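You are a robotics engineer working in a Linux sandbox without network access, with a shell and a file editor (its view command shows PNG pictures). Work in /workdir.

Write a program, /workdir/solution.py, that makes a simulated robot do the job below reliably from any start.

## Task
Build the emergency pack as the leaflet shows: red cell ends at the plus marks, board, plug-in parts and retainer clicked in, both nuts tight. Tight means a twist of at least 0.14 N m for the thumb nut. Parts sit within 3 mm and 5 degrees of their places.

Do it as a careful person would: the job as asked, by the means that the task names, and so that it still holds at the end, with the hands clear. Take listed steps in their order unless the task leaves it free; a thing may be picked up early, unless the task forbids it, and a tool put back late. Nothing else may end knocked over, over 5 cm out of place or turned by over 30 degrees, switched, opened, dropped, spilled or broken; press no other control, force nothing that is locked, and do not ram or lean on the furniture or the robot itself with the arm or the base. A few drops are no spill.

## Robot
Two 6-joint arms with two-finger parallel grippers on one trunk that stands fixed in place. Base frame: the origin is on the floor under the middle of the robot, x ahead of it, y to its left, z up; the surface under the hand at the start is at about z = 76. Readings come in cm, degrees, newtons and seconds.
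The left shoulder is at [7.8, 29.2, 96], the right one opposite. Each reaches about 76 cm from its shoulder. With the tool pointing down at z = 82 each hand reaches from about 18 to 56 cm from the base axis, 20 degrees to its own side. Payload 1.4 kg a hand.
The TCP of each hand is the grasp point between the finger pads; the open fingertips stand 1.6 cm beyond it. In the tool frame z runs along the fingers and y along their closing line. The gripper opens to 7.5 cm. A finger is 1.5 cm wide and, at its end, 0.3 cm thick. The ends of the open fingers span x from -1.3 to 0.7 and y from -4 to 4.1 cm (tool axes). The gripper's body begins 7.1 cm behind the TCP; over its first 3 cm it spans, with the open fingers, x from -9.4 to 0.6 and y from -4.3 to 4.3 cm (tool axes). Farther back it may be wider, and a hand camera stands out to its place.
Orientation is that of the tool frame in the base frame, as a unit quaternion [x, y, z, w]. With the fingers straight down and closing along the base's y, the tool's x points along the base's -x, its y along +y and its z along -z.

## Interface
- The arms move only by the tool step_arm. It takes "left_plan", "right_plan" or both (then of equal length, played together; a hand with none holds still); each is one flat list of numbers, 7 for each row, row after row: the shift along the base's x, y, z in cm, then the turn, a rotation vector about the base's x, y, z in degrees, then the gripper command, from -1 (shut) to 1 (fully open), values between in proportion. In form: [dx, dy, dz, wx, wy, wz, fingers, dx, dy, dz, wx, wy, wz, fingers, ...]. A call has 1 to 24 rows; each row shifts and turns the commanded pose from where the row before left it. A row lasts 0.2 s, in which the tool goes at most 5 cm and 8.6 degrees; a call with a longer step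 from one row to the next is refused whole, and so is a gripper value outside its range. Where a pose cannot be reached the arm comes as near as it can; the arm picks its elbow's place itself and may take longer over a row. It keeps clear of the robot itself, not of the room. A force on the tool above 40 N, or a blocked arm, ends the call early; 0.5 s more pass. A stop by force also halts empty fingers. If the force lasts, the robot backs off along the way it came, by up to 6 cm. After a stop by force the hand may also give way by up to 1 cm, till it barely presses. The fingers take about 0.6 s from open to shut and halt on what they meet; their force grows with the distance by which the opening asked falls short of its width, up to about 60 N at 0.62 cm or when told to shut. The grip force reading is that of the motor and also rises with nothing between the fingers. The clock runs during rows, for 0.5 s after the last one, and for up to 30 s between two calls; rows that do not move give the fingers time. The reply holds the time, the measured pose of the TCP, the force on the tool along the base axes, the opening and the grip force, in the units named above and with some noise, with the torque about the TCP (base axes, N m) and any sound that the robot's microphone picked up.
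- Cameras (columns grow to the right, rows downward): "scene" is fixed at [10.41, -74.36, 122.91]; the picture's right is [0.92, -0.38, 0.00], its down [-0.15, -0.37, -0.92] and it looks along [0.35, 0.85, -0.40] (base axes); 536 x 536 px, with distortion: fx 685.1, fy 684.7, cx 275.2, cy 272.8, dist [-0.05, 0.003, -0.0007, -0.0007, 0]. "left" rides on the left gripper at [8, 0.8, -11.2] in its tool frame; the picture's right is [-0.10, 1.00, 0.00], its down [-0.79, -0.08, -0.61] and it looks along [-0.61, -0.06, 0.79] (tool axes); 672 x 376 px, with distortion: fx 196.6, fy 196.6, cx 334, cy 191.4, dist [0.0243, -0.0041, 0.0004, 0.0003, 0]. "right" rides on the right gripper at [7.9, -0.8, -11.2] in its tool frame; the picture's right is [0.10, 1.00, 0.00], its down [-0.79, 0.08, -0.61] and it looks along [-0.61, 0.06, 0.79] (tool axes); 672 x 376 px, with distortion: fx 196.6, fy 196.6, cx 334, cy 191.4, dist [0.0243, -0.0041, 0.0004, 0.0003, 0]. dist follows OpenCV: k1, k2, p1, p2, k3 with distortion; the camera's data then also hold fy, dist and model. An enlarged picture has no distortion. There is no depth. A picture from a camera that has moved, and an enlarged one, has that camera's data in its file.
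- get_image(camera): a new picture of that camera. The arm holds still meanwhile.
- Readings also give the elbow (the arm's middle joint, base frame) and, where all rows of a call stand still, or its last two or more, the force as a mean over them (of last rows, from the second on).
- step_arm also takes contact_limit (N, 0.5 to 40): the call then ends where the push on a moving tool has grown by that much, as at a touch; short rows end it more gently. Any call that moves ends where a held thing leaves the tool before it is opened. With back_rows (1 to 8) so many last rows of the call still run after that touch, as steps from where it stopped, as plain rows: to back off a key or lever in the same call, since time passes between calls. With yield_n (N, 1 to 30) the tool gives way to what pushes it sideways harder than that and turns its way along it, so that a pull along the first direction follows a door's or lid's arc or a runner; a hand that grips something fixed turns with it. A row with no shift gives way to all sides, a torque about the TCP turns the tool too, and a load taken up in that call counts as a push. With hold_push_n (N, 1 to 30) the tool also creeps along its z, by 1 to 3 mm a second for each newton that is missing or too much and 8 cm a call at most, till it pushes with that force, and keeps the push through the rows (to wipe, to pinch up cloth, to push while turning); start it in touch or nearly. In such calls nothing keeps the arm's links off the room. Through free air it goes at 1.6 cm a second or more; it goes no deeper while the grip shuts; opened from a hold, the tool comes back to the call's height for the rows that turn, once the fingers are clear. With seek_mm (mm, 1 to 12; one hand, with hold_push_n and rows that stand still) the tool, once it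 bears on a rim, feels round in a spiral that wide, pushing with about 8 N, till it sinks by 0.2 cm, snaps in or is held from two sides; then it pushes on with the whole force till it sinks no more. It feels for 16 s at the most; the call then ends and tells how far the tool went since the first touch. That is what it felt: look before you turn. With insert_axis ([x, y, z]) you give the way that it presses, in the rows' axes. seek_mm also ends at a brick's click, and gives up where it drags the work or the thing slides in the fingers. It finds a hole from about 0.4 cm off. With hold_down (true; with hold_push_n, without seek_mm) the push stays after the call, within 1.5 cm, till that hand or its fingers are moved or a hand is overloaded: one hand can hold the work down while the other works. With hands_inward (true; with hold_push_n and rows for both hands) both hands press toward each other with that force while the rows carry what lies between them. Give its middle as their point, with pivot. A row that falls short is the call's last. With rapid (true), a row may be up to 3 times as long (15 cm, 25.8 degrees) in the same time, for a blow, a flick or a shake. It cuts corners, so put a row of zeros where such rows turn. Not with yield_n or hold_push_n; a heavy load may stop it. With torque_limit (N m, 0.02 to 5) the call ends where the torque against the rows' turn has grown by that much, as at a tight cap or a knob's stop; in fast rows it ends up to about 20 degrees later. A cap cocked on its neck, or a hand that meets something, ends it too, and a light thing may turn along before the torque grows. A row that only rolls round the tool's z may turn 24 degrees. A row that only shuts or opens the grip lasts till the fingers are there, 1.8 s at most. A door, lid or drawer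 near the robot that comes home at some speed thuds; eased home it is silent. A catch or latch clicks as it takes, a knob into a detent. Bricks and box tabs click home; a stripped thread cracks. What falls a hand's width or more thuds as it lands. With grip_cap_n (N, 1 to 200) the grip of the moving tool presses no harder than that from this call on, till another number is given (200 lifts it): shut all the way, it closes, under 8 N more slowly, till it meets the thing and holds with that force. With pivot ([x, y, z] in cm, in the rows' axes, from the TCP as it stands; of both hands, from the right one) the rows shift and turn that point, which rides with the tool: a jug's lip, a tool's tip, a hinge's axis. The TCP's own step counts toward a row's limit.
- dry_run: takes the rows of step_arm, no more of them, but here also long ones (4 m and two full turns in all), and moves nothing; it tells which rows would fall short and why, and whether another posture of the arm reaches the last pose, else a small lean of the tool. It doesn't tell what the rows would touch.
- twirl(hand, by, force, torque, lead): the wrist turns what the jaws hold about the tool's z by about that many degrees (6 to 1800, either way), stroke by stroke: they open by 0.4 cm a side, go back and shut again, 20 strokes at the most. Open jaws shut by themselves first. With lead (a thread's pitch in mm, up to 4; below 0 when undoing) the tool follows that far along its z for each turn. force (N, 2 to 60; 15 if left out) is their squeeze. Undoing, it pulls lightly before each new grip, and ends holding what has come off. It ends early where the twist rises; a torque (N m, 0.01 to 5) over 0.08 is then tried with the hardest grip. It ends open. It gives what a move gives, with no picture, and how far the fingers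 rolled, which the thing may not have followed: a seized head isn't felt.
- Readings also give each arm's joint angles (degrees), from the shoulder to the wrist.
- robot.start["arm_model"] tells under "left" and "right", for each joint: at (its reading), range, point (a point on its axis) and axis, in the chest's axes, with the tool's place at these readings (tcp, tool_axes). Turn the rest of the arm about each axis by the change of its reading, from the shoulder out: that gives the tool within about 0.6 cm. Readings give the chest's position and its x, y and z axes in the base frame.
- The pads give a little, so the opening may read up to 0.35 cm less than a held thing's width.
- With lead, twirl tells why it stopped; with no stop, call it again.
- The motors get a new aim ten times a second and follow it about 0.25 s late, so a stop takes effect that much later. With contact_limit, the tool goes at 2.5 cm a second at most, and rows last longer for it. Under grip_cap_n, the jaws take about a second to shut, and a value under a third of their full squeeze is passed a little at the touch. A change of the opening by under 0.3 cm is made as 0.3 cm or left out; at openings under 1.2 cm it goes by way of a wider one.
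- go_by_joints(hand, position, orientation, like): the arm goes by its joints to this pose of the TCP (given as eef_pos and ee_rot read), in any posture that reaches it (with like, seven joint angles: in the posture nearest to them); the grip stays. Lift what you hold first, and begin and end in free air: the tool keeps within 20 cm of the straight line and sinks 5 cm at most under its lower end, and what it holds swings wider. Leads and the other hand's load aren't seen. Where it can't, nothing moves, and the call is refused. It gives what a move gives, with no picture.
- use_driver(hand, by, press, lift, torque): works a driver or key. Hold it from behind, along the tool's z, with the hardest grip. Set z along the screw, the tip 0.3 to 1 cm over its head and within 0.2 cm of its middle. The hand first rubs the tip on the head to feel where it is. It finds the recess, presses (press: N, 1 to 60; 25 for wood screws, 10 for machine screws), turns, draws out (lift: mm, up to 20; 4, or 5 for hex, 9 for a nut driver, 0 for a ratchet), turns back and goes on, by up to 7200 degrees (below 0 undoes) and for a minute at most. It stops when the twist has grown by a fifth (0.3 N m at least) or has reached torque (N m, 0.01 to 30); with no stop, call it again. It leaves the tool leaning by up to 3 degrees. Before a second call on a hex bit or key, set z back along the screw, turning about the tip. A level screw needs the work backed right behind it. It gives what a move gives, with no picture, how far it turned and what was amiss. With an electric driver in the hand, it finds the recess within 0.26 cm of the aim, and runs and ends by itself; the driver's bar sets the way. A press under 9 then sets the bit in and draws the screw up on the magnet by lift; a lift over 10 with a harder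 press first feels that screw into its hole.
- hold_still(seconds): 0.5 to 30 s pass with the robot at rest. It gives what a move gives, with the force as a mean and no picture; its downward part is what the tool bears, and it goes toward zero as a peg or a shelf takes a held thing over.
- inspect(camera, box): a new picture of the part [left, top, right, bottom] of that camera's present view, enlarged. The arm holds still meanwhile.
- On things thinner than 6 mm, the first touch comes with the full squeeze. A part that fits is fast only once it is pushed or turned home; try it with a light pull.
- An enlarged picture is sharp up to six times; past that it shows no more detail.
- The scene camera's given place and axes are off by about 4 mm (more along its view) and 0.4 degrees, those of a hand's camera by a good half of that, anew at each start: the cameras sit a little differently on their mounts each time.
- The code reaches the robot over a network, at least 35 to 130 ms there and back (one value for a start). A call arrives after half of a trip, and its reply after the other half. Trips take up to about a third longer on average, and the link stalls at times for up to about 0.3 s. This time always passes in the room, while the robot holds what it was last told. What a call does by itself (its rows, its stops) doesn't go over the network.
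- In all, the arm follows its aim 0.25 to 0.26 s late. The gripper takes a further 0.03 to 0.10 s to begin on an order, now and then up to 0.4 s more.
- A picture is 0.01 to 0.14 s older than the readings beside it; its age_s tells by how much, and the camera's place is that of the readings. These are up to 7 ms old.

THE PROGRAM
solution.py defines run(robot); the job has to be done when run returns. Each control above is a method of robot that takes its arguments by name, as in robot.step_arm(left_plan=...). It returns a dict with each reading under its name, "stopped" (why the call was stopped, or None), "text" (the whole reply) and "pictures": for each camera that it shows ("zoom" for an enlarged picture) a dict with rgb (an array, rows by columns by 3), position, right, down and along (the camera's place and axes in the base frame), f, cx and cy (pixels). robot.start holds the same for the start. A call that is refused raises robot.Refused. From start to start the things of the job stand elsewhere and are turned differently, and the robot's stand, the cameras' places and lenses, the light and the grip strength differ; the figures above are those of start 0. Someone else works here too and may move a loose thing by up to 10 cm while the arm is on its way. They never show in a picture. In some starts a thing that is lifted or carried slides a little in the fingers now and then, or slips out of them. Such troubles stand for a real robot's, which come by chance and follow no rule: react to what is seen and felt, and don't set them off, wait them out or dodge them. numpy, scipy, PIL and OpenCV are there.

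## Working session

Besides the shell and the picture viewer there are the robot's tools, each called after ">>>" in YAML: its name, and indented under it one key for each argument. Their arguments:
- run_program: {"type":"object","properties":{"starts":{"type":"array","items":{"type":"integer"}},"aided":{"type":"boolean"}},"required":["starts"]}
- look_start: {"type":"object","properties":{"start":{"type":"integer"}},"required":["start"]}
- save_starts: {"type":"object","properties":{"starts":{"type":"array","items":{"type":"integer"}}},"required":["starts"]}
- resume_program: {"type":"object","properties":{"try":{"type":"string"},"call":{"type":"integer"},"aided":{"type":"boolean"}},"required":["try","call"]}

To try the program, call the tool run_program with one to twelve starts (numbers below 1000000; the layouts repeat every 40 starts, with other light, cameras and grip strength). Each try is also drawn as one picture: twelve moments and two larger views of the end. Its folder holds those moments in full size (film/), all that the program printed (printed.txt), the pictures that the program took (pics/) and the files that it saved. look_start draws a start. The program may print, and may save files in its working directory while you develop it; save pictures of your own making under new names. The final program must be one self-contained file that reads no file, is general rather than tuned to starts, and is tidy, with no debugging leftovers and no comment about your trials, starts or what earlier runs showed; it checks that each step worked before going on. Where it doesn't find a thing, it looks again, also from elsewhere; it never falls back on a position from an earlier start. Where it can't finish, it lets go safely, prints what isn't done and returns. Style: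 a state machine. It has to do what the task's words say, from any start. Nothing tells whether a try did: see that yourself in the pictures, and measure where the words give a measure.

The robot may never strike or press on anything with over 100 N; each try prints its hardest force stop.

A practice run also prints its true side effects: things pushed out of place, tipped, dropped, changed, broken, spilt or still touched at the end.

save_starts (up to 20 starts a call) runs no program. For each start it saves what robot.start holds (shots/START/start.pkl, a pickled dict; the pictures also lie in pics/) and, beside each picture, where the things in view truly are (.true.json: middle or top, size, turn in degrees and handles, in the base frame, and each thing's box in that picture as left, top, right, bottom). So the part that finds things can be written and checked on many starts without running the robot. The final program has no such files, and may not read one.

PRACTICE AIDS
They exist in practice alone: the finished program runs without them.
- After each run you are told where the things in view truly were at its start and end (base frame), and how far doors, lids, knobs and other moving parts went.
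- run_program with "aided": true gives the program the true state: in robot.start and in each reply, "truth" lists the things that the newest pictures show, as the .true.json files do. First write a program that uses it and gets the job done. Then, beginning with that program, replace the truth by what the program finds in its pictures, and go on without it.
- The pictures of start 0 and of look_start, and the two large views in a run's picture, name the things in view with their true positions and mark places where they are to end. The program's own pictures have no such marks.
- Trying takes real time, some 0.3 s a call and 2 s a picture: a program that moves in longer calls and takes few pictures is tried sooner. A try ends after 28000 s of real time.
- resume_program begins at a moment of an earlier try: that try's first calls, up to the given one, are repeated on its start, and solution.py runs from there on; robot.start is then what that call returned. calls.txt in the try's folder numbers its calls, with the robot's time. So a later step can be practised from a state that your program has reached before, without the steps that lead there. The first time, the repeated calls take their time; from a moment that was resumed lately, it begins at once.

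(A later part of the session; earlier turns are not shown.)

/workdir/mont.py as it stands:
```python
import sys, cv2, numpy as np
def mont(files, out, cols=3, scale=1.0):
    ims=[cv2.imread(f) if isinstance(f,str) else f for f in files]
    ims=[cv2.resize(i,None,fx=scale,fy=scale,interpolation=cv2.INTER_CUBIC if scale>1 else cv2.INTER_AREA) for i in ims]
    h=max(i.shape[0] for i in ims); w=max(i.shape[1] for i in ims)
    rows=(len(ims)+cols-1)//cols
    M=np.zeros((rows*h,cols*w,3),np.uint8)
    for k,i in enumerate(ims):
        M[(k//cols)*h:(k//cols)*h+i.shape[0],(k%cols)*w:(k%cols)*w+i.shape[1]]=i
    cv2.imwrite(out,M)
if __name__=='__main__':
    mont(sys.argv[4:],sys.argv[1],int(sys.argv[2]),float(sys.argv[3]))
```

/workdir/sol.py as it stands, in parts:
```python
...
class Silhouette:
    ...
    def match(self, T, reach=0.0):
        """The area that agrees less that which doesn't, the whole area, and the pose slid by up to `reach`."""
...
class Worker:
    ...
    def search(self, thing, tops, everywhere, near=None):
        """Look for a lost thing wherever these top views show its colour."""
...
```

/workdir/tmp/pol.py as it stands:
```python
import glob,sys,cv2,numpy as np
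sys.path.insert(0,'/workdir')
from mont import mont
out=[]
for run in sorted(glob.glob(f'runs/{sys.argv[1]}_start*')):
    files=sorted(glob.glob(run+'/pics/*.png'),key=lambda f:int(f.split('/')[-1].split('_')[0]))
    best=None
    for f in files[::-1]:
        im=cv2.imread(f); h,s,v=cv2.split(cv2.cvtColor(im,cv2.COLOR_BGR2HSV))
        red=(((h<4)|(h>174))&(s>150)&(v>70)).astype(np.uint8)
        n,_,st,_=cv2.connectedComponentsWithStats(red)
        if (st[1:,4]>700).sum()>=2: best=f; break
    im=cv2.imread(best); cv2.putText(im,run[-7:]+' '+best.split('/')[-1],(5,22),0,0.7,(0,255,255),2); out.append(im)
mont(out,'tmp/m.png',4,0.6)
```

```bash
cd /workdir && python3 - <<'E'
import glob
run='runs/041_start262'
pics=sorted(int(f.split('/')[-1].split('_')[0]) for f in glob.glob(run+'/pics/*zoom.png'))
calls=[l.split() for l in open(run+'/calls.txt')]
ins=[int(c[0]) for c in calls if c[3]=='inspect']
m=dict(zip(pics,ins))
print(m[1563],m[1572],m[1584],m[1588])
for c in calls[m[1563]-1:m[1588]]: print(' '.join(c),end='; ')
E
echo; cat src/g_planning.py | sed -n 1,135p; cat src/j_bench.py
```

```text
1496 1505 1516 1520
1496 1769.4 s inspect; 1497 1770.7 s step_arm; 1498 1771.5 s step_arm; 1499 1772.3 s step_arm; 1500 1773.2 s step_arm; 1501 1774.0 s step_arm; 1502 1774.8 s step_arm; 1503 1775.7 s step_arm; 1504 1776.7 s step_arm; 1505 1776.8 s inspect; 1506 1778.4 s step_arm; 1507 1779.7 s step_arm; 1508 1779.9 s dry_run; 1509 1782.0 s step_arm; 1510 1783.1 s hold_still; 1511 1784.2 s hold_still; 1512 1785.9 s step_arm; 1513 1786.0 s dry_run; 1514 1787.5 s step_arm; 1515 1788.9 s step_arm; 1516 1789.0 s inspect; 1517 1790.3 s dry_run; 1518 1791.8 s step_arm; 1519 1793.0 s step_arm; 1520 1793.1 s inspect; 


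# ---------------------------------------------------------------- planning

CHART_LOW, CHART_CELLS, CHART_STEP = np.array([0.0, -75.0]), (1000, 1500), 0.1
TRUNK_X, TRUNK_Y = 15.0, 45.0
NEVER = 1e6
TRANSFER_COST = 3.0
MOST_LEAN, SURE_RADIUS = 57.0, 65.0


def chart_cells(points):
    cells = ((points[..., :2] - CHART_LOW) / CHART_STEP + 0.5).astype(np.int32)
    return np.clip(cells[..., 0], 0, CHART_CELLS[0] - 1), np.clip(cells[..., 1], 0, CHART_CELLS[1] - 1)


def paint(chart, points, value):
    """Fill the outline of some points on a chart of the table."""
    fill(chart, (points[:, 1::-1] - CHART_LOW[::-1]) / CHART_STEP, value)


class Ground:
    """The heights of all that stands on the table, and the free room between."""

    def __init__(self, solids, table, reserved=None):
        self.heights = np.full(CHART_CELLS, TABLE_Z, np.float32)
        for corners in sorted(solids, key=lambda c: c[:, 2].max()):
            paint(self.heights, corners, corners[:, 2].max())
        paint(self.heights, rectangle(0, TRUNK_X, -TRUNK_Y, TRUNK_Y, 0), 130.0)
        self.near, self.wide = (cv2.dilate(self.heights, np.ones((k, k), np.uint8)) for k in (7, 21))
        self.table, self.reserved = table, reserved

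    def room(self):
        free = np.uint8((self.heights <= TABLE_Z) & self.table)
        if self.reserved is not None:
            paint(free, self.reserved, 0)
        return cv2.distanceTransform(free, cv2.DIST_L2, 5) * CHART_STEP

    def from_edge(self):
        return cv2.distanceTransform(np.uint8(self.table), cv2.DIST_L2, 5) * CHART_STEP

    @staticmethod
    def above(chart, points):
        """The least height of each set of points over a chart."""
        return (points[..., 2] - chart[chart_cells(points)]).min(-1)

    def hand_cost(self, tools, widths, spare=0.22):
        """What speaks against each of these tool poses for a grip: NEVER where the hand would touch."""
        costs = np.zeros(len(tools))
        for first in range(0, len(tools), 4000):
            part = slice(first, first + 4000)
            T = tools[part].astype(np.float32)
            body = carried(T, BODY_POINTS.astype(np.float32))
            over = self.above(self.wide, body)
            tight = self.above(self.heights, carried(T, place_fingers(widths[part], spare + 0.05).astype(np.float32)))
            loose = self.above(self.near, carried(T, place_fingers(widths[part], spare + 0.3).astype(np.float32)))
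            hidden = self.above(self.near, carried(T, LINE_OF_SIGHT.astype(np.float32))) < 0.1
            costs[part] = (NEVER * ((tight < 0.07) | (over < 0.4)) + 1.5 * (loose < 0.07) + np.maximum(1.2 - over, 0)
                           + 2.5 * hidden + 0.3 * np.maximum(21 - np.minimum(body[..., 0].min(1), T[:, 0, 3] - 2), 0))
        return costs


def reach_cost(arm, ground, tools):
    """What speaks against each of these tool poses for an arm: NEVER where it can't get there and back up."""
    raised = tools.copy()
    raised[:, 2, 3] += 2.5
    room = np.full(len(tools), 99.0)
    for T in (raised, tools):
        q = inverse(arm.side, T) - arm.kinematics.errors[:6]
        room = np.minimum(room, np.nan_to_num(np.minimum(q - JOINT_LOW, JOINT_HIGH - q).min(-1), nan=-99.0))
    azimuth, pitch = np.radians(np.nan_to_num([SIDE[arm.side] * q[:, 0], q[:, 1:4].sum(1)]))
    axis = np.column_stack([np.cos(pitch) * np.cos(azimuth), np.cos(pitch) * np.sin(azimuth), -np.sin(pitch)])
    motor = carried(tools, -WRIST_TO_TCP[None]) - axis[:, None] * np.array([[0], [4.5], [9]]) - 4 * Z
    swing, _, elbow = np.nan_to_num(q[:, :3]).T
    cramped = (np.maximum([(16 - room) / 10, (swing - 55) / 7, (48 - elbow) / 18], 0) ** 2).sum(0)
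    return NEVER * ((room < 2.5) | (ground.above(ground.wide, motor) < 0.5)) + cramped


def grip_costs(arms, ground, tools, widths, most_lean=MOST_LEAN):
    """The cost of each tool pose for each arm."""
    lean = np.degrees(np.arccos(np.clip(-tools[:, 2, 2], -1, 1)))
    costs = np.full((len(arms), len(tools)), NEVER)
    tried = np.flatnonzero((lean < most_lean) & (np.abs(tools[:, 2, 1]) < 0.45))
    reach = np.array([reach_cost(arm, ground, tools[tried]) for arm in arms])
    reached = reach.min(0) < NEVER
    tried = tried[reached]
    costs[:, tried] = (reach[:, reached] + ground.hand_cost(tools[tried], widths[tried])
                       + 1.5 * (lean[tried] / most_lean) ** 4 + 0.01 * lean[tried] + 4 * np.abs(tools[tried, 2, 1]))
    return costs


def radius_cost(side, places, best=38.0):
    radius = np.linalg.norm(places[..., :2] - arm_base(side)[:2], axis=-1)
    return (np.maximum(radius - best, 0) / 5) ** 2 + (np.maximum(28 - radius, 0) / 4) ** 2


def free_places(thing, ground):
    """Poses in which a thing could be put down, for either arm or for both, and their costs."""
    kind, spots = thing.kind, grid(np.arange(22, 62, 2.0), np.arange(-56, 57, 2.0))
    left, right = (radius_cost(side, spots) for side in SIDE)
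    detour = 0.02 * np.linalg.norm(spots - thing.middle[:2], axis=1) + 0.4 * np.maximum(27 - spots[:, 0], 0)
    detour += 0.2 * np.maximum(12 - ground.from_edge[chart_cells(spots)], 0)
    poses, costs = [], []
    for rest, yaw in itertools.product(kind.rests, range(0, 360, 30)):
        R = rz(yaw) @ rest
        room = ground.room[chart_cells(spots[:, None] + ((kind.hull - kind.centre) @ R.T)[:, :2])].min(1)
        cost = NEVER * (room < 1.2) + 0.25 * np.maximum(7 - room, 0) + np.maximum(2.5 - room, 0) + detour
        chosen = set()
        for reach in (left, right, 0.5 * (left + right)):
            best = (cost + reach).argmin()
            chosen |= {best, (cost + reach + NEVER * (np.linalg.norm(spots - spots[best], axis=1) < 9)).argmin()}
        poses += [kind.lying(R, spots[k]) for k in chosen if cost[k] < NEVER]
        costs += [0.5 * cost[k] for k in chosen if cost[k] < NEVER]
    return np.array(poses).reshape(-1, 4, 4), np.array(costs)


WORK_SPOTS = np.array([[x, 0, 0] for x in (-POST_X, CELL_XS[0], CELL_XS[2], -1.4, 2.2, 6.4, 10.4, POST_X)])
WORK_RADIUS = 47.5


def work_cost(poses, slack):
    """How awkward it is to work on the case at each of these poses; NEVER where a seat is out of reach.

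    Each post has to be in reach of the arm on its side, since the other one holds the pack for the nut.
    """
    spots = carried(poses, WORK_SPOTS)
    radii = [np.linalg.norm(spots[..., :2] - arm_base(side)[:2], axis=-1) for side in SIDE]
    leftmost, every = np.where(poses[:, 1, 0] > 0, -1, 0), np.arange(len(poses))
    farthest = np.max([np.min(radii, 0).max(1), radii[0][every, leftmost], radii[1][every, -1 - leftmost]], 0)
    cost = np.min([radius_cost(side, spots, 40.0) for side in SIDE], 0) + 0.4 * np.maximum(28 - spots[..., 0], 0)
    return 2 * cost.mean(1) + NEVER * (farthest > WORK_RADIUS + slack)




# ------------------------------------------------------------------- bench

LEAFLET_HALF, LEAFLET_LEAN, LEAFLET_TOP, LEAFLET_DEPTH = 21.0, 13.4, 26.5, 19.3
FLOORS = {"block": 0.6, "rest": 0.4, "case": 0.4, "board": 0.2, "cover": 2.6}      # above each one's foot


class Bench:
    """What is known about the table and the things on it."""

    def __init__(self):
        self.things = all_things()
        self.case = self.things["case"]
        self.leaflet, self.leaflet_doubt = None, 4.0
        self.table, self.table_corners = np.zeros(CHART_CELLS, bool), None

    def map_out(self, top):
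        """Find the leaflet and the table's edges in a top view; tells whether they show."""
        self.leaflet = find_leaflet(top)
        if self.leaflet is None:
            return False
        inside = [apply(thing.pose, thing.kind.hull) for thing in self.placed()]
        self.table_corners = find_table(top, np.vstack(inside + [apply(self.leaflet, rectangle(0, 9, -21, 21, 0))]))
        (near, right, _), (far, left, _) = self.table_corners
        chart = np.zeros(CHART_CELLS, np.uint8)
        paint(chart, rectangle(max(near, 19), min(far, self.leaflet[0, 3] + 12), max(right, -52), min(left, 52), 0), 1)
        self.table = chart > 0
        return True

    def lost(self):
        return [thing for thing in self.things.values() if thing.pose is None and not (thing.fitted or thing.missing)]

    def lose_near(self, place, reach):
        """Give up what is known of the loose things near a place."""
        for thing in self.loose():
            if np.linalg.norm((apply(thing.pose, thing.kind.hull) - place)[:, :2], axis=1).min() < reach:
                thing.lose()

    def placed(self, without=()):
        return [thing for thing in self.things.values()
                if thing.pose is not None and not thing.held and thing not in without]

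    def neighbours(self, things, among):
        """Those of some things that lie close to these, the nearest first."""
        points = np.vstack([np.full((1, 2), NEVER)] + [apply(thing.pose, thing.kind.hull)[:, :2] for thing in things])
        apart = {other: cKDTree(points).query(apply(other.pose, other.kind.hull)[:, :2])[0].min()
                 for other in among if other not in things}
        return [other for other in sorted(apart, key=apart.get) if apart[other] < 5]

    def loose(self):
        return [thing for thing in self.placed() if thing.host is not None and not thing.fitted]

    def adopt(self, part):
        """Take a loose cell or nut that is found in a part's seat for that part; tells whether there is one."""
        for twin in self.loose():
            if twin.kind is part.kind and part.kind.name in ("cell", "nut") and not part.fitted:
                off = np.abs(twin.pose - part.home)[:3, 3] / [1, 1, 1 if part.kind.name == "cell" else 2.5]
                if off.max() < 0.35 and part.kind.turn_between(twin.pose, part.home) < 5:
                    part.level = twin.pose[2, 3]
                    part.swap(twin)
                    part.fitted = True
        return part.done

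    def mistaken(self, guess):
        """Whether a guess is only a thing that is known already, or the coloured frame of a plug's empty socket."""
        kind, board = guess.kind, self.things["board"]
        middle = apply(guess.pose, kind.centre)
        if kind.name in PLUGS and kind.name != "lamp" and board.pose is not None and guess.agreement() < 0.5:
            if board.covers(middle):
                return True
        return any(np.linalg.norm(thing.middle - middle) < 0.7
                   for thing in self.placed() if 0.5 < thing.kind.radius / kind.radius < 2)

    def leaflet_solids(self):
        grow = self.leaflet_doubt
        for step in np.arange(0, LEAFLET_LEAN, 0.5):
            height = LEAFLET_TOP * (step + 0.5) / LEAFLET_LEAN
            yield apply(self.leaflet, rectangle(step - grow, LEAFLET_DEPTH + grow, -LEAFLET_HALF - grow,
                                                LEAFLET_HALF + grow, height))

    def ground(self, without=(), reserved=None, layer=0.0):
        """The heights of all but some things. A layer over the whole table stands for what may lie elsewhere."""
        solids = [apply(thing.pose, corners)
                  for thing in self.placed(without) for corners, _ in thing.kind.shape.solids]
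        if self.leaflet is not None:
            solids += self.leaflet_solids()
        if self.lost():
            layer = max(layer, 3.0)
        if layer:
            solids.append(rectangle(0, 100, -75, 75, TABLE_Z + layer))
        return Ground(solids, self.table, reserved)

    def parts(self, thing):
        return [part for part in self.things.values() if part.host is thing and part.fitted]

    def family(self, thing):
        """A thing and all that is fitted to it."""
        return [thing] + [member for part in self.parts(thing) for member in self.family(part)]

    def assembly(self, thing):
        """The shape of a thing with all that is fitted to it."""
        if not self.parts(thing):
            return thing.kind.shape
        shape = Shape().add(thing.kind.shape)
        for part in self.parts(thing):
            shape.add(self.assembly(part), part.seat, part.done)
        return shape

    def spread(self, thing, shift, turn):
        """How far a thing that has not been lifted may lie from where it was seen."""
        flat = self.flattened(thing.kind, thing.pose)[0] < 0.5 or thing.fitted
        tilt = 0.6 if flat else 5.0
        return spread_about(thing.pose, thing.middle, [shift, shift, 0.15 if flat else 0.2], [tilt, tilt, turn])

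    def screen(self, view, points, without):
        """Tell a view which other things may hide these points."""
        eye, middle = view.camera[:3, 3], points.mean(0)
        view.screens = view.screens[:view.own_screens]
        for thing in self.placed(without):
            others = apply(thing.pose, thing.kind.hull)
            beside = np.linalg.norm(np.cross(others - eye, unit(middle - eye)), axis=1).min()
            if beside < np.linalg.norm(points - middle, axis=1).max() + 1:
                view.screens.append((thing.kind.shape, inv(view.camera) @ thing.pose, -0.03))

    def open_ground(self, top, kind, everywhere=False):
        """For each spot of a top view, how likely a lost thing of this kind is to show there (0 to 1)."""
        chance = np.zeros(top.rgb.shape[:2], np.float32)
        (near, right, _), (far, left, _) = self.table_corners
        fill(chance, top.project(rectangle(near - 3, far, right, left, TABLE_Z)), 1)
        for glow, value in ((2.5, 0.3), (0.6, 0)):
            for thing in self.placed():
                fixture = thing.name in FIXTURES and kind.name not in FIXTURES
                if (thing.kind is kind or not (everywhere or fixture)) and (not value or thing.name in MARKS):
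                    corners = apply(thing.pose, thing.kind.hull)
                    fill(chance, top.project((corners[:, None] + circle(0, 0, glow, 0, 8)).reshape(-1, 3)), value)
        behind = np.vstack([rectangle(-0.5, 0, -21.5, 21.5, 0), rectangle(39, 40, -35, 35, 0)])
        fill(chance, top.project(apply(self.leaflet, behind)), 0)
        return chance

    def floor(self, kind, places):
        """The height of the table, or of the flat things on it, where a smaller thing of this kind lies."""
        heights = np.full(np.shape(places)[:-1], TABLE_Z)
        for thing in self.placed():
            if thing.name in FLOORS and thing.kind.radius > kind.radius:
                heights = np.maximum(heights, thing.covers(places) * (thing.pose[2, 3] + FLOORS[thing.name]))
        return heights

    def top_views(self, views):
        """Top views at the heights of small parts."""
        return [top_view(views, TABLE_Z + z, functools.partial(self.floor, KINDS["cell"])) for z in (0.6, 1.3)]

    def level_case(self):
        self.case.move(self.flattened(self.case.kind, self.case.pose)[1])

    def flattened(self, kind, T):
        """How far a pose is tilted, and the same pose made to lie flat on its floor."""
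        level, middle = kind.squared(T), apply(T, kind.centre)
        lie = max(kind.lies, key=lambda lie: lie[2] @ level[2, :3])
        R = level[:3, :3] @ lie.T
        flat = kind.lying(rz(heading([R[0, 0] + R[1, 1], R[1, 0] - R[0, 1]])) @ lie, middle, self.floor(kind, middle))
        return angle_between(lie[2], level[2, :3]), flat @ inv(level) @ T

    def settled(self, kind, T):
        """A measured pose, made to lie flat on its floor where it nearly does."""
        tilt, flat = self.flattened(kind, T)
        sunk = apply(flat, kind.centre)[2] - apply(T, kind.centre)[2]
        return flat if tilt < min(3.5, 15 / kind.radius) and sunk > -0.3 else shifted(T, max(sunk, 0) * Z)


VIEW_TURNS = grid(range(-100, 101, 25), (-30, -15, 0, 15, 30, 45), (-22, 0, 22))
VIEW_AXES = np.array([tool_down(yaw, lean) @ rx(tilt) for yaw, lean, tilt in VIEW_TURNS])
SHUT_HAND = np.vstack([BODY_POINTS, place_fingers(0.3, 0)[::6]])


def viewpoints(arm, ground, points, distances=(18, 23, 29, 36, 45), clearance=3.0):
    """Tool poses from which the hand's camera shows these points, with the ways it then looks and the costs."""
    target, mount = points.mean(0), arm.kinematics.mount
    axes = np.repeat(rz(heading(target - arm_base(arm.side))) @ VIEW_AXES, len(distances), 0)
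    distance = np.tile(distances, len(VIEW_AXES))
    sights = axes @ mount[:3, :3] @ unit([0, -0.42, 1])
    tools = np.tile(np.eye(4), (len(axes), 1, 1))
    tools[:, :3, :3], tools[:, :3, 3] = axes, target - sights * distance[:, None] - axes @ mount[:3, 3]
    costs = reach_cost(arm, ground, tools) + 0.09 * distance + 5 * (1 + sights[:, 2])
    hand = carried(tools, SHUT_HAND)
    costs += NEVER * (ground.above(ground.wide, hand) < clearance) + 0.5 * np.maximum(21 - hand[..., 0].min(1), 0)
    cameras = tools @ mount
    seen = (points - cameras[:, None, :3, 3]) @ cameras[:, :3, :3]
    u, v = (seen[..., :2] / np.maximum(seen[..., 2:], 0.1)).transpose(2, 0, 1)
    costs += 8 * ((np.abs(u) > 1.5) | (v < -0.9) | (v > np.minimum(np.abs(u) * 1.4, 0.55) - 0.13)).mean(1)
    rays = target - sights[:, None] * np.linspace(1, 16, 30)[:, None]
    costs += 4 * (ground.above(ground.heights, rays) < 0) * (target[2] > ground.heights[chart_cells(target)])
    costs += np.nan_to_num(np.abs(inverse(arm.side, tools) - arm.q).max(1)) / 90
    usable = np.flatnonzero(costs < NEVER)
    return tools[usable], sights[usable], costs[usable]
```

```bash
cd /workdir && cat lg.sh tr.sh; python3 - <<'E'
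import glob,re,os
for f in sorted(glob.glob('runs/0[34]*/log.txt')):
    L=open(f).read().splitlines()
    for i,l in enumerate(L):
        if 'TROUBLE' in l and 'left the tool' in l:
            st=[x for x in L[:i] if re.match(r'\[\d+\] t=',x)][-1]
            call=[x for x in L[max(0,i-4):i] if x.strip().startswith('#')]
            ex=[x for x in L[i:i+12] if 'examine' in x][:1]
            fo=[x for x in L[i:i+200] if 'found' in x][:1]
            print(f.split('/')[1],st,re.search(r'row \d+',l).group(),re.search(r'z [\d.]+',call[-1]).group() if call else '',ex and ex[0].strip()[:32],fo and fo[0].strip()[:70])
E
sed -n 135,200p src/g_planning.py
```

```text
#!/bin/bash
# lg.sh run from to [width]: the log between two call numbers, compact
awk -v a=$2 -v b=$3 '/^\[/{n=substr($1,2)+0} n>=a&&n<=b' runs/$1/log.txt | grep -v "grip_cap_n\|held err\|| stops so far: [0-9]*$" | sed -E 's/ cpu=[0-9]+//; s/ sw-?[0-9.]+//; s/dry: row [0-9, ]+\(/dry: (/; s/ +/ /g' | cut -c1-${4:-130} | uniq -w 30
#!/bin/bash
# compact story of runs: tr.sh 030
for d in runs/$1_start${2:-*}; do echo "== $d $(tail -1 $d/log.txt)"; awk '/^\[/{s=$1" "$4" "$5" "$6} /TROUBLE/{sub(/  TROUBLE/,""); print "  " s ":" $0}' $d/log.txt | cut -c1-150 | uniq -f1 | head -${3:-14}; done
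030_start1 [385] t=473 cpu=86 CARRY selector row 17 z 88.36 examine [27.83 46.49 77.  ] ['se found selector [37.61  6.79 77.  ] up [-0.01  0.08  1.  ] yaw x/y 96 -
030_start1 [592] t=660 cpu=112 CARRY fuse row 7 z 83.39 examine [45.22 41.32 77.  ] ['fu found fuse [40.75 55.49 76.5 ] up [-1.  0.  0.] yaw x/y 84 -145 err [-
030_start2 [789] t=832 cpu=150 CARRY selector row 22 z 80.55 examine [39.85 45.42 77.  ] ['se found selector [39.86 44.18 76.7 ] up [-0.  1.  0.] yaw x/y -73 138 er
030_start3 [1159] t=1256 cpu=184 CARRY nut 1 row 3 z 94.82 examine [ 31.72 -42.18  77.  ] [ found nut 1 [ 29.38 -43.84  76.65] up [-0.  0.  1.] yaw x/y 0 90 err [
030_start4 [335] t=392 cpu=82 CARRY selector row 13 z 80.78 examine [41.32 40.25 77.  ] ['se found selector [40.92 40.03 77.  ] up [ 0.  0. -1.] yaw x/y 3 -87 err 
030_start4 [995] t=1099 cpu=158 CARRY cell 3 row 1 z 80.96 examine [ 46.03 -31.87  77.  ] [ found cell 3 [ 45.89 -31.74  76.72] up [ 0.01 -0.    1.  ] yaw x/y -1 
030_start4 [1479] t=1674 cpu=210 SET_DOWN nut 2 row 1 z 78.98 examine [27.84 -2.32 77.  ] ['nu found nut 2 [28.34 -2.26 76.65] up [0. 0. 1.] yaw x/y 0 90 err [-1.06 
030_start5 [1278] t=1432 cpu=199 CARRY cell 1 row 4 z 85.12 examine [34.55 -6.4  77.  ] ['ce found cell 1 [ 27.81 -11.62  76.72] up [0.13 0.   0.99] yaw x/y -145 -
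031_start1 [1018] t=1190 cpu=155 CARRY cell 1 row 3 z 81.75 examine [36.6  17.96 77.  ] ['ce found cell 1 [36.51 17.99 77.12] up [-0.1  -0.    0.99] yaw x/y -83 7 
031_start46 [1249] t=1464 cpu=181 CARRY retainer row 5 z 88.72 examine [31.35 25.43 77.  ] ['re []
031_start5 [935] t=1095 cpu=150 PICK cell 1 row 1 z 81.65 examine [ 47.05 -17.81  77.  ] [ found cell 1 [ 46.99 -17.67  77.12] up [0.04 0.   1.  ] yaw x/y -92 -2
031_start5 [1251] t=1453 cpu=182 CARRY cover row 1 z 81.68 examine [34.03  7.69 77.  ] ['co found cover [34.32  7.73 77.3 ] up [0. 0. 1.] yaw x/y -108 -18 err [-0
031_start50 [421] t=542 cpu=97 CARRY board row 6 z 83.85 examine [ 52.26 -18.24  77.  ] [ found board [ 57.08 -16.24  77.05] up [ 0. -0.  1.] yaw x/y 90 -180 er
031_start50 [943] t=1118 cpu=150 CARRY button row 12 z 80.92 examine [38.   39.09 77.  ] ['bu found button [37.9  40.14 77.7 ] up [-0.  0.  1.] yaw x/y 96 -174 err 
031_start50 [1023] t=1213 cpu=163 CARRY cell 1 row 6 z 83.52 examine [ 47.5  -22.19  77.  ] [ found cell 1 [ 47.9  -26.89  76.72] up [-0.05  0.    1.  ] yaw x/y -37
031_start51 [539] t=607 cpu=106 CARRY fuse row 11 z 85.08 examine [30.41  7.05 77.  ] ['fu found fuse [30.32 -1.05 76.5 ] up [-1.  0. -0.] yaw x/y -8 118 err [-0
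031_start51 [1812] t=1991 cpu=341 LOCATE cell 3 row 5 z 86.57 examine [50.01 -4.53 76.72] ['ce found cell 3 [50.05 -4.55 76.72] up [0.02 0.   1.  ] yaw x/y 59 149 er
031_start9 [347] t=463 cpu=93 CARRY case row 6 z 84.13 examine [43.08  4.65 77.  ] ['ca found case [46.59  3.75 78.48] up [-0. -0.  1.] yaw x/y -91 -1 err [-0
031_start9 [1207] t=1466 cpu=190 PICK cell 3 row 4 z 81.51 examine [ 52.91 -19.98  77.  ] [ found cell 3 [ 53.25 -19.89  77.55] up [-0.19  0.01  0.98] yaw x/y -87
032_start5 [282] t=350 cpu=74 CARRY case row 5 z 84.16 examine [45.56  3.22 77.  ] ['ca found case [48.95  2.82 78.47] up [ 0. -0.  1.] yaw x/y -90 0 err [-0.
033_start13 [664] t=781 cpu=139 CARRY mains row 19 z 82.43 examine [ 42.4  -19.88  77.  ] [ found mains [ 42.16 -19.45  77.8 ] up [ 0. -0.  1.] yaw x/y 100 -170 e
033_start13 [1637] t=2165 cpu=526 CARRY mains row 4 z 83.71 examine [ 38.34 -44.48  77.  ] [ found mains [ 37.44 -45.37  76.55] up [-1. -0.  0.] yaw x/y 155 118 er
033_start13 [1842] t=2407 cpu=558 CARRY cell 2 row 10 z 83.51 examine [ 45.46 -11.21  77.  ] [ found cell 2 [ 46.04 -12.65  76.72] up [ 0.01 -0.    1.  ] yaw x/y -25
033_start17 [1604] t=1842 cpu=214 CARRY nut 2 row 6 z 83.86 examine [29.23  4.48 77.  ] ['nu found nut 2 [28.6   2.94 76.65] up [-0. -0.  1.] yaw x/y 0 90 err [-0.
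033_start56 [562] t=672 cpu=118 CARRY mains row 24 z 89.26 examine [ 41.57 -40.86  77.  ] [ found mains [ 52.13 -24.02  76.55] up [-1. -0.  0.] yaw x/y 99 158 err
033_start56 [1225] t=1452 cpu=219 CARRY nut 1 row 6 z 83.91 examine [ 33.67 -22.2   77.  ] [ found nut 1 [ 30.8  -19.14  76.65] up [0. 0. 1.] yaw x/y 0 90 err [0.1
033_start91 [886] t=1026 cpu=141 CARRY cell 1 row 18 z 83.14 examine [34.26 15.87 77.  ] ['ce found cell 1 [34.14 16.25 77.12] up [ 0.02 -0.    1.  ] yaw x/y -79 11
034_start43 [441] t=549 cpu=111 CARRY selector row 22 z 88.03 examine [29.7  38.68 77.  ] ['se found selector [37.11  5.14 77.8 ] up [0. 0. 1.] yaw x/y 95 -175 err [
034_start55 [301] t=413 cpu=94 PICK case row 4 z 80.93 examine [44.25  6.8  77.  ] ['ca found case [44.09  6.71 78.47] up [0. 0. 1.] yaw x/y -89 1 err [-0.91 
036_start22 [816] t=1365 cpu=235 CARRY button row 9 z 81.79 examine [32.12 35.46 77.  ] ['bu found button [31.9  35.14 76.55] up [-0.99 -0.15  0.  ] yaw x/y 7 -173
036_start26 [326] t=600 cpu=183 CARRY case row 4 z 84.22 examine [42.55 -9.09 77.  ] ['ca found case [ 46.46 -11.6   78.47] up [ 0. -0.  1.] yaw x/y 77 167
036_start28 [1017] t=1626 cpu=263 CARRY cell 3 row 18 z 83.35 examine [ 42.96 -35.22  77.  ] [ found cell 3 [ 42.86 -31.85  77.05] up [ 0.03 -0.18  0.98] yaw x/y -17
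038_start128 [871] t=982 cpu=133 PICK button row 1 z 80.97 examine [63.63 27.51 77.  ] ['bu found button [61.12 36.59 76.55] up [ 1.   -0.02  0.  ] yaw x/y 109 10
038_start160 [476] t=568 cpu=90 CARRY fuse row 13 z 84.45 examine [38.08 43.35 77.  ] ['fu found fuse [35.5  35.43 76.76] up [-0.96  0.25  0.11] yaw x/y -28 -4
038_start161 [290] t=359 cpu=74 CARRY board row 18 z 85.23 examine [37.86  4.09 77.  ] ['bo found board [43.06 -0.19 77.69] up [ 0.   -0.37  0.93] yaw x/y -83 7
038_start161 [1133] t=1281 cpu=158 CARRY cell 3 row 6 z 84.79 examine [ 39.49 -31.03  77.  ] [ found cell 3 [ 39.07 -32.47  76.71] up [ 0.09 -0.    1.  ] yaw x/y 3 9
038_start164 [972] t=1164 cpu=144 CARRY cell 3 row 21 z 80.22 examine [ 45.93 -32.18  77.  ] [ found cell 3 [ 45.53 -32.23  76.72] up [ 0.03 -0.    1.  ] yaw x/y 0 9
038_start169 [1043] t=1198 cpu=161 PICK cell 1 row 4 z 80.65 examine [ 39.89 -32.86  77.  ] [ found cell 1 [ 41.71 -33.02  76.72] up [-0.02 -0.    1.  ] yaw x/y -16
038_start169 [1338] t=1527 cpu=201 CARRY cover row 5 z 83.78 examine [ 57.6  -29.94  77.  ] [ found cover [ 58.19 -34.78  77.3 ] up [-0. -0.  1.] yaw x/y -179 -89
040_start170 [415] t=539 cpu=141 CARRY selector row 15 z 80.0 examine [35.86 35.75 77.  ] ['se found selector [35.74 29.12 76.6 ] up [-1. -0.  0.] yaw x/y -89 0
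040_start173 [1235] t=1468 cpu=238 CARRY cover row 8 z 83.98 examine [50.44 23.36 77.  ] ['co found cover [52.74 28.15 77.83] up [-0.  0.  1.] yaw x/y 14 104

def find_workplace(case, ground, movable):
    """The best pose for the case on this ground, if need be in the place of some movable things."""
    spots, best = grid(np.arange(24, 54, 1.5), np.arange(-45, 46, 1.5), [TABLE_Z]), (NEVER, None)
    outline = case.kind.hull[case.kind.hull[:, 2] == 0]
    for yaw in range(0, 360, 10):
        poses = np.tile(pose(rotation=rz(yaw)), (len(spots), 1, 1))
        poses[:, :3, 3] = spots
        room = ground.room[chart_cells(carried(poses, outline))].min(1)
        cost = work_cost(poses, -0.7) + NEVER * (room < 1.2) + 0.3 * np.maximum(4 - room, 0)
        cost += 0.03 * np.linalg.norm(spots - case.pose[:3, 3], axis=1) + abs(wrap(yaw - heading(case.pose[:, 0]))) / 40
        for thing in movable:
            room = distance_from_case(poses, thing)
            cost += 2 * TRANSFER_COST * (room < CASE_ROOM + 0.5) + 0.3 * np.clip(5 - room, 0, 3)
        best = min(best, (cost.min(), poses[cost.argmin()]), key=lambda item: item[0])
    return best[1]


CASE_ROOM = 1.7


def distance_from_case(poses, thing):
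    """How far a thing lies from the case at each of these poses."""
    points = (apply(thing.pose, thing.kind.hull) - poses[:, None, :3, 3]) @ poses[:, :3, :2]
    return np.linalg.norm(np.maximum(np.abs(points) - KINDS["case"].corners.max(0)[:2], 0), axis=2).min(1)


class Plan:
    """The cheapest way to bring a thing to one of its goals, if need be by putting it down in between."""

    def __init__(self, thing, shape, arms, ground):
        self.thing, self.arms, self.ground = thing, arms, ground
        self.grasps, self.widths, self.grasp_costs = thing.kind.shaped(shape).grasps()
        self.places, self.values = free_places(thing, ground)
        self.between = self.costs(self.places)
        self.to_go = (self.between + self.values[:, None, None]).min(0, initial=NEVER)
        self.goals, self.goal_lean, self.goal_arms = np.empty((0, 4, 4)), 0.0, []

    def aim_at(self, goals, lean, arms):
        """Set the goals, for some arms and with the tool leaning that much at most; else any free place will do."""
        self.goals, self.goal_lean, self.goal_arms = np.array(goals), lean, arms
        self.to_go = self.costs(self.goals, lean).min(0) + [[NEVER * (arm not in arms)] for arm in self.arms]
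        place_costs = self.values + TRANSFER_COST
        for _ in range(3):
            self.values = place_costs + (self.between + self.to_go + self.grasp_costs).min((1, 2), initial=NEVER)
            self.to_go = np.minimum(self.to_go, (self.between + self.values[:, None, None]).min(0, initial=NEVER))

    def costs(self, places, most_lean=MOST_LEAN):
        """Costs by place, arm and grasp."""
        tools = (places[:, None] @ self.grasps).reshape(-1, 4, 4)
        costs = grip_costs(self.arms, self.ground, tools, np.tile(self.widths, len(places)), most_lean)
        return costs.reshape(len(self.arms), len(places), len(self.grasps)).transpose(1, 0, 2)

    def ranked(self, costs, tools, widths):
        """The choices whose costs, given by arm and tool pose, allow them, best first: cost, arm, pose and width."""
        order = zip(*np.unravel_index(np.argsort(costs, axis=None), costs.shape))
        return [(costs[a, k], self.arms[a], tools[k], widths[k]) for a, k in order if costs[a, k] < 0.1 * NEVER]

    def picks(self):
        """Ways to pick the thing up where it lies."""
        here = self.thing.kind.squared(self.thing.pose)
        return self.ranked(self.costs(here[None])[0] + self.grasp_costs + self.to_go, here @ self.grasps, self.widths)

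    def far(self):
        """Whether the thing is small and lies where a hand that reaches it has no sure grip."""
        radius = min(np.linalg.norm((self.thing.middle - arm_base(side))[:2]) for side in SIDE)
```

```bash
cd /workdir && sed -n 222,292p src/g_planning.py; python3 tmp/pol.py 041
```

```text
    def rakes(self, shift):
        """Like the picks, but with the shut fingertips on the table behind a small thing that they are to draw."""
        way, middle = unit(shift), np.append(self.thing.middle[:2], TABLE_Z + 0.7)
        rim = ((middle - apply(self.thing.pose, self.thing.kind.corners)) @ way).max()
        choices = grid((1.3, 0.9, 0.5, 0.1), (-20, -10, 0, 10, 20), range(0, 61, 5), (-90, 0, 90))
        tools = np.array([pose(middle - (rim + beyond) * way, tool_down(heading(-way) + yaw, lean) @ rz(roll))
                          for beyond, yaw, lean, roll in choices]) @ pose(-PINCH - 0.25 * Z)
        widths = np.zeros(len(tools))
        costs = self.ground.hand_cost(tools, widths, 0) + np.abs(choices) @ [-5, 0.05, 0.03, -0.01]
        costs = costs + [sum(reach_cost(arm, self.ground, pose(by) @ tools) for by in (-0.3 * way, shift))
                         for arm in self.arms]
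        return self.ranked(costs, tools, widths)

    def destinations(self, arm):
        """Where to take the thing as it sits in this hand, best first: cost, pose, and whether it is a goal."""
        kind, held = self.thing.kind, self.thing.in_hand
        endwise = kind.spin is not None and abs(held[1, :3] @ kind.spin[0]) > 0.7
        level = self.places @ inv(kind.squared(held, X if endwise else Y)) @ held
        options = [(self.goals, NEVER * (arm not in self.goal_arms), True), (level, self.values, False)]
        for pitch in (-5, 5) * (kind.radius < SMALL):
            tipped = inv(held) @ pose(PINCH, ry(pitch)) @ pose(-PINCH) @ held
            options.append((level @ tipped, self.values + 2.0, False))
        found = []
        for places, values, final in options:
            tools = pose((0.12 if final and self.thing.host else 0.3) * Z) @ places @ inv(held)
            lean = self.goal_lean + 5 if final else MOST_LEAN + 3
            costs = grip_costs([arm], self.ground, tools, np.full(len(tools), arm.opening), lean)[0] + values
            if final and kind.name == "nut":
                costs += 0.02 * (SIDE[arm.side] * inverse(arm.side, tools)[:, 5] + 180) - 1.2 * (costs < NEVER)
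            found += [(cost, place, final) for cost, place in zip(costs, places) if cost < NEVER]
        return sorted(found, key=lambda item: item[0])


def hand_points(arm):
    """Points all over a hand and what it holds, in the tool frame."""
    points = [BODY_POINTS, place_fingers(max(arm.opening, arm.grip), 0)[::3]]
    if arm.load is not None:
        points.append(apply(arm.load.in_hand, arm.load.kind.hull))
    return np.vstack(points)


def raised_reading(arm, T, height):
    """Joint readings for a pose raised by `height`, or for the nearest that the arm can take."""
    inward = np.append(unit(arm_base(arm.side)[:2] - T[:2, 3]), 0)
    low = high = np.clip(np.nan_to_num(arm.kinematics.reading(T, arm.play)), JOINT_LOW + 1, JOINT_HIGH - 1)
    for back in np.arange(0, 20, 0.5):
        q = arm.kinematics.reading(shifted(T, height * Z + back * inward), arm.play)
        if not np.isnan(q).any() and q[2] > JOINT_LOW[2] + min(1 + height, 12):
            return np.clip(q, np.minimum(JOINT_LOW + 4, low), np.maximum(JOINT_HIGH - 4, high))
    raise Trouble("a pose lies out of reach")


def find_route(arm, ground, goal):
    """Joint readings that lead up, across and down to a tool pose, clear of all on the table."""
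    points = hand_points(arm)
    off_trunk = max(TRUNK_X + 1.5 - apply(arm.pose, points)[:, 0].min(), 0)
    start = shifted(arm.pose, off_trunk * X)
    least = [max(1.2 - ground.above(ground.wide, apply(T, points)), 0) for T in (start, goal)]
    for extra in (0, 1.5, 3, 5, 8, 11, 15):
        level = max(start[2, 3] + least[0], goal[2, 3] + least[1]) if extra > 3 else 0
        legs = []
        for T, need in zip((start, goal), least):
            height = min(max(need, level - T[2, 3]) + extra, 22.0)
            legs.append([raised_reading(arm, T, h) for h in np.linspace(0, height, 1 + math.ceil(height / 2.5))])
        first, last = legs[0][-1], legs[1][-1]
        for corner in ([], [np.append(first[0], last[1:])], [np.append(last[0], first[1:])]):
            stops = [first] + corner + [last]
            tools = np.array([arm.kinematics.tool(q, arm.play) for a, b in zip(stops, stops[1:])
                              for q in np.linspace(a, b, 3 + int(np.abs(b - a).max() / 1.5))])
            if ground.above(ground.wide, carried(tools, points)).min() > 1.0:
                yield legs[0][1:] + corner + legs[1][:0:-1]
```

View /workdir/tmp/m.png

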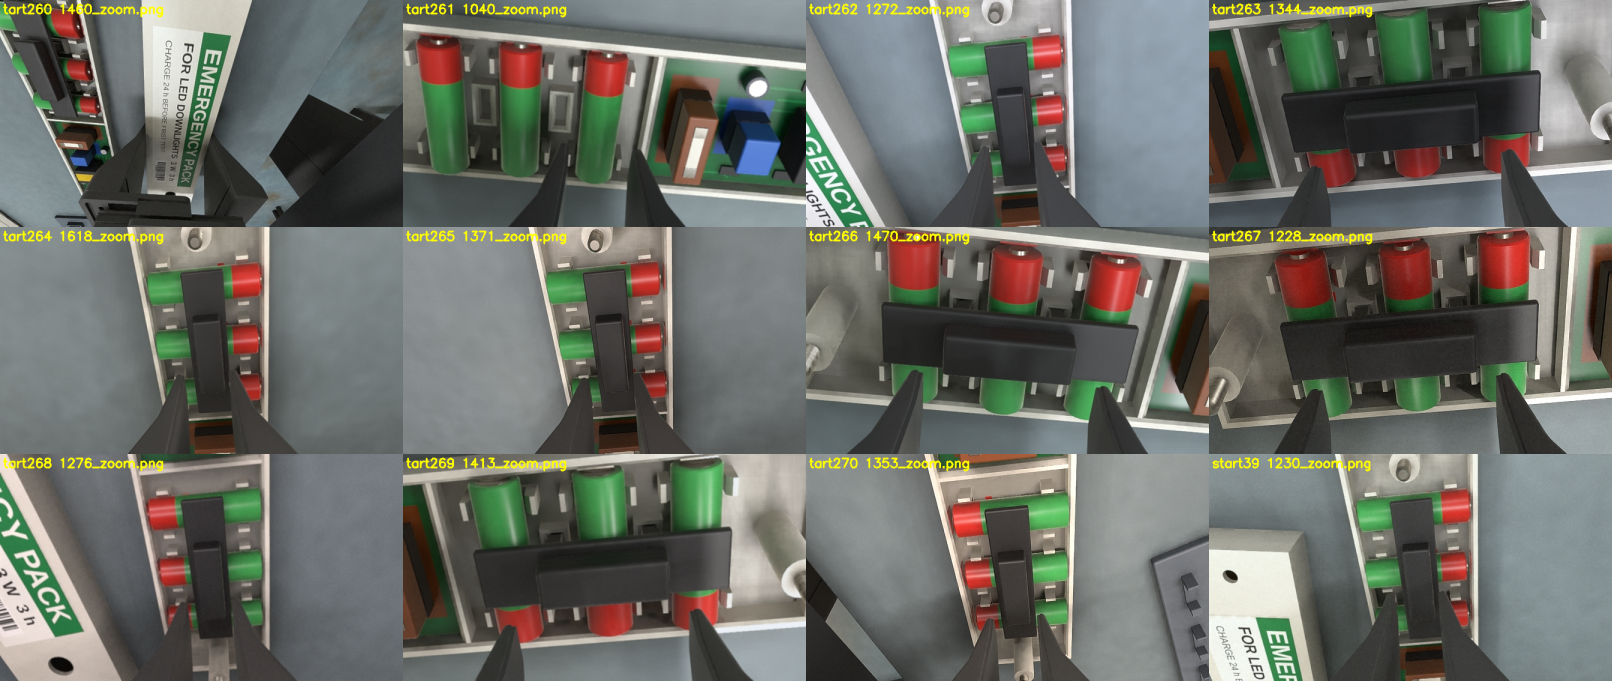

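```bash
cd /workdir && python3 - <<'E'
import glob,re,os
n=0
for f in sorted(glob.glob('runs/0[34]*/log.txt')):
    L=open(f).read().splitlines()
    for i,l in enumerate(L):
        if 'TROUBLE' in l and re.search('not where it was|has been moved',l):
            st=[x for x in L[:i] if re.match(r'\[\d+\] t=',x)][-1]
            name=re.search(r'the (\w+( \d)?) ',l).group(1)
            ex=[x for x in L[i:i+14] if 'examine' in x][:1]
            fo=[x for x in L[i:i+200] if 'found '+name.split()[0] in x][:1]
            num=lambda s:[float(v) for v in re.search(r'\[([^\]]*)\]',s).group(1).split()]
            if ex and fo:
                a,b=num(ex[0]),num(fo[0]); d=((a[0]-b[0])**2+(a[1]-b[1])**2)**.5
                if d>2 or name=='case': print(f.split('/')[1],' '.join(st.split()[3:]),'|',name,round(d,1))
E
```

```text
030_start7 PICK button | button 7.1
031_start42 THREAD nut 2 | case 0.6
031_start50 PICK board | board 6.0
031_start51 PICK selector | selector 7.3
031_start51 CHECK cell 2 | case 16.4
032_start42 SCREW nut 2 | case 1.5
032_start5 SCREW nut 1 | case 0.1
032_start50 SCREW nut 2 | case 0.2
033_start12 CHECK cell 2 | case 0.2
033_start12 THREAD nut 2 | case 28.9
033_start13 SCREW nut 1 | case 0.9
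033_start14 PICK selector | selector 8.7
033_start15 INSERT cell 1 | case 0.2
033_start17 INSERT cell 3 | case 0.4
033_start19 INSERT cell 2 | case 0.3
033_start56 INSERT cell 3 | case 0.4
033_start56 SCREW nut 1 | case 0.1
033_start56 SCREW nut 1 | case 0.4
033_start91 CHECK cell 3 | case 0.1
034_start43 PICK board | board 7.4
034_start53 PICK selector | selector 5.1
034_start55 THREAD nut 2 | case 0.1
034_start57 PICK retainer | retainer 7.5
034_start59 PICK board | board 6.4
036_start22 PICK mains | mains 7.8
036_start25 PICK selector | selector 2.3
036_start29 CHECK nut 2 | case 0.2
038_start123 PICK mains | mains 8.9
038_start164 THREAD nut 2 | case 0.2
040_start170 PICK cover | cover 9.3
040_start170 THREAD nut 2 | case 0.1
040_start173 PICK board | board 5.2
040_start175 INSERT cover | case 2.0
040_start176 PICK lamp | lamp 2.4
040_start177 PICK mains | mains 2.7
040_start179 PICK cell 1 | cell 1 8.7
```

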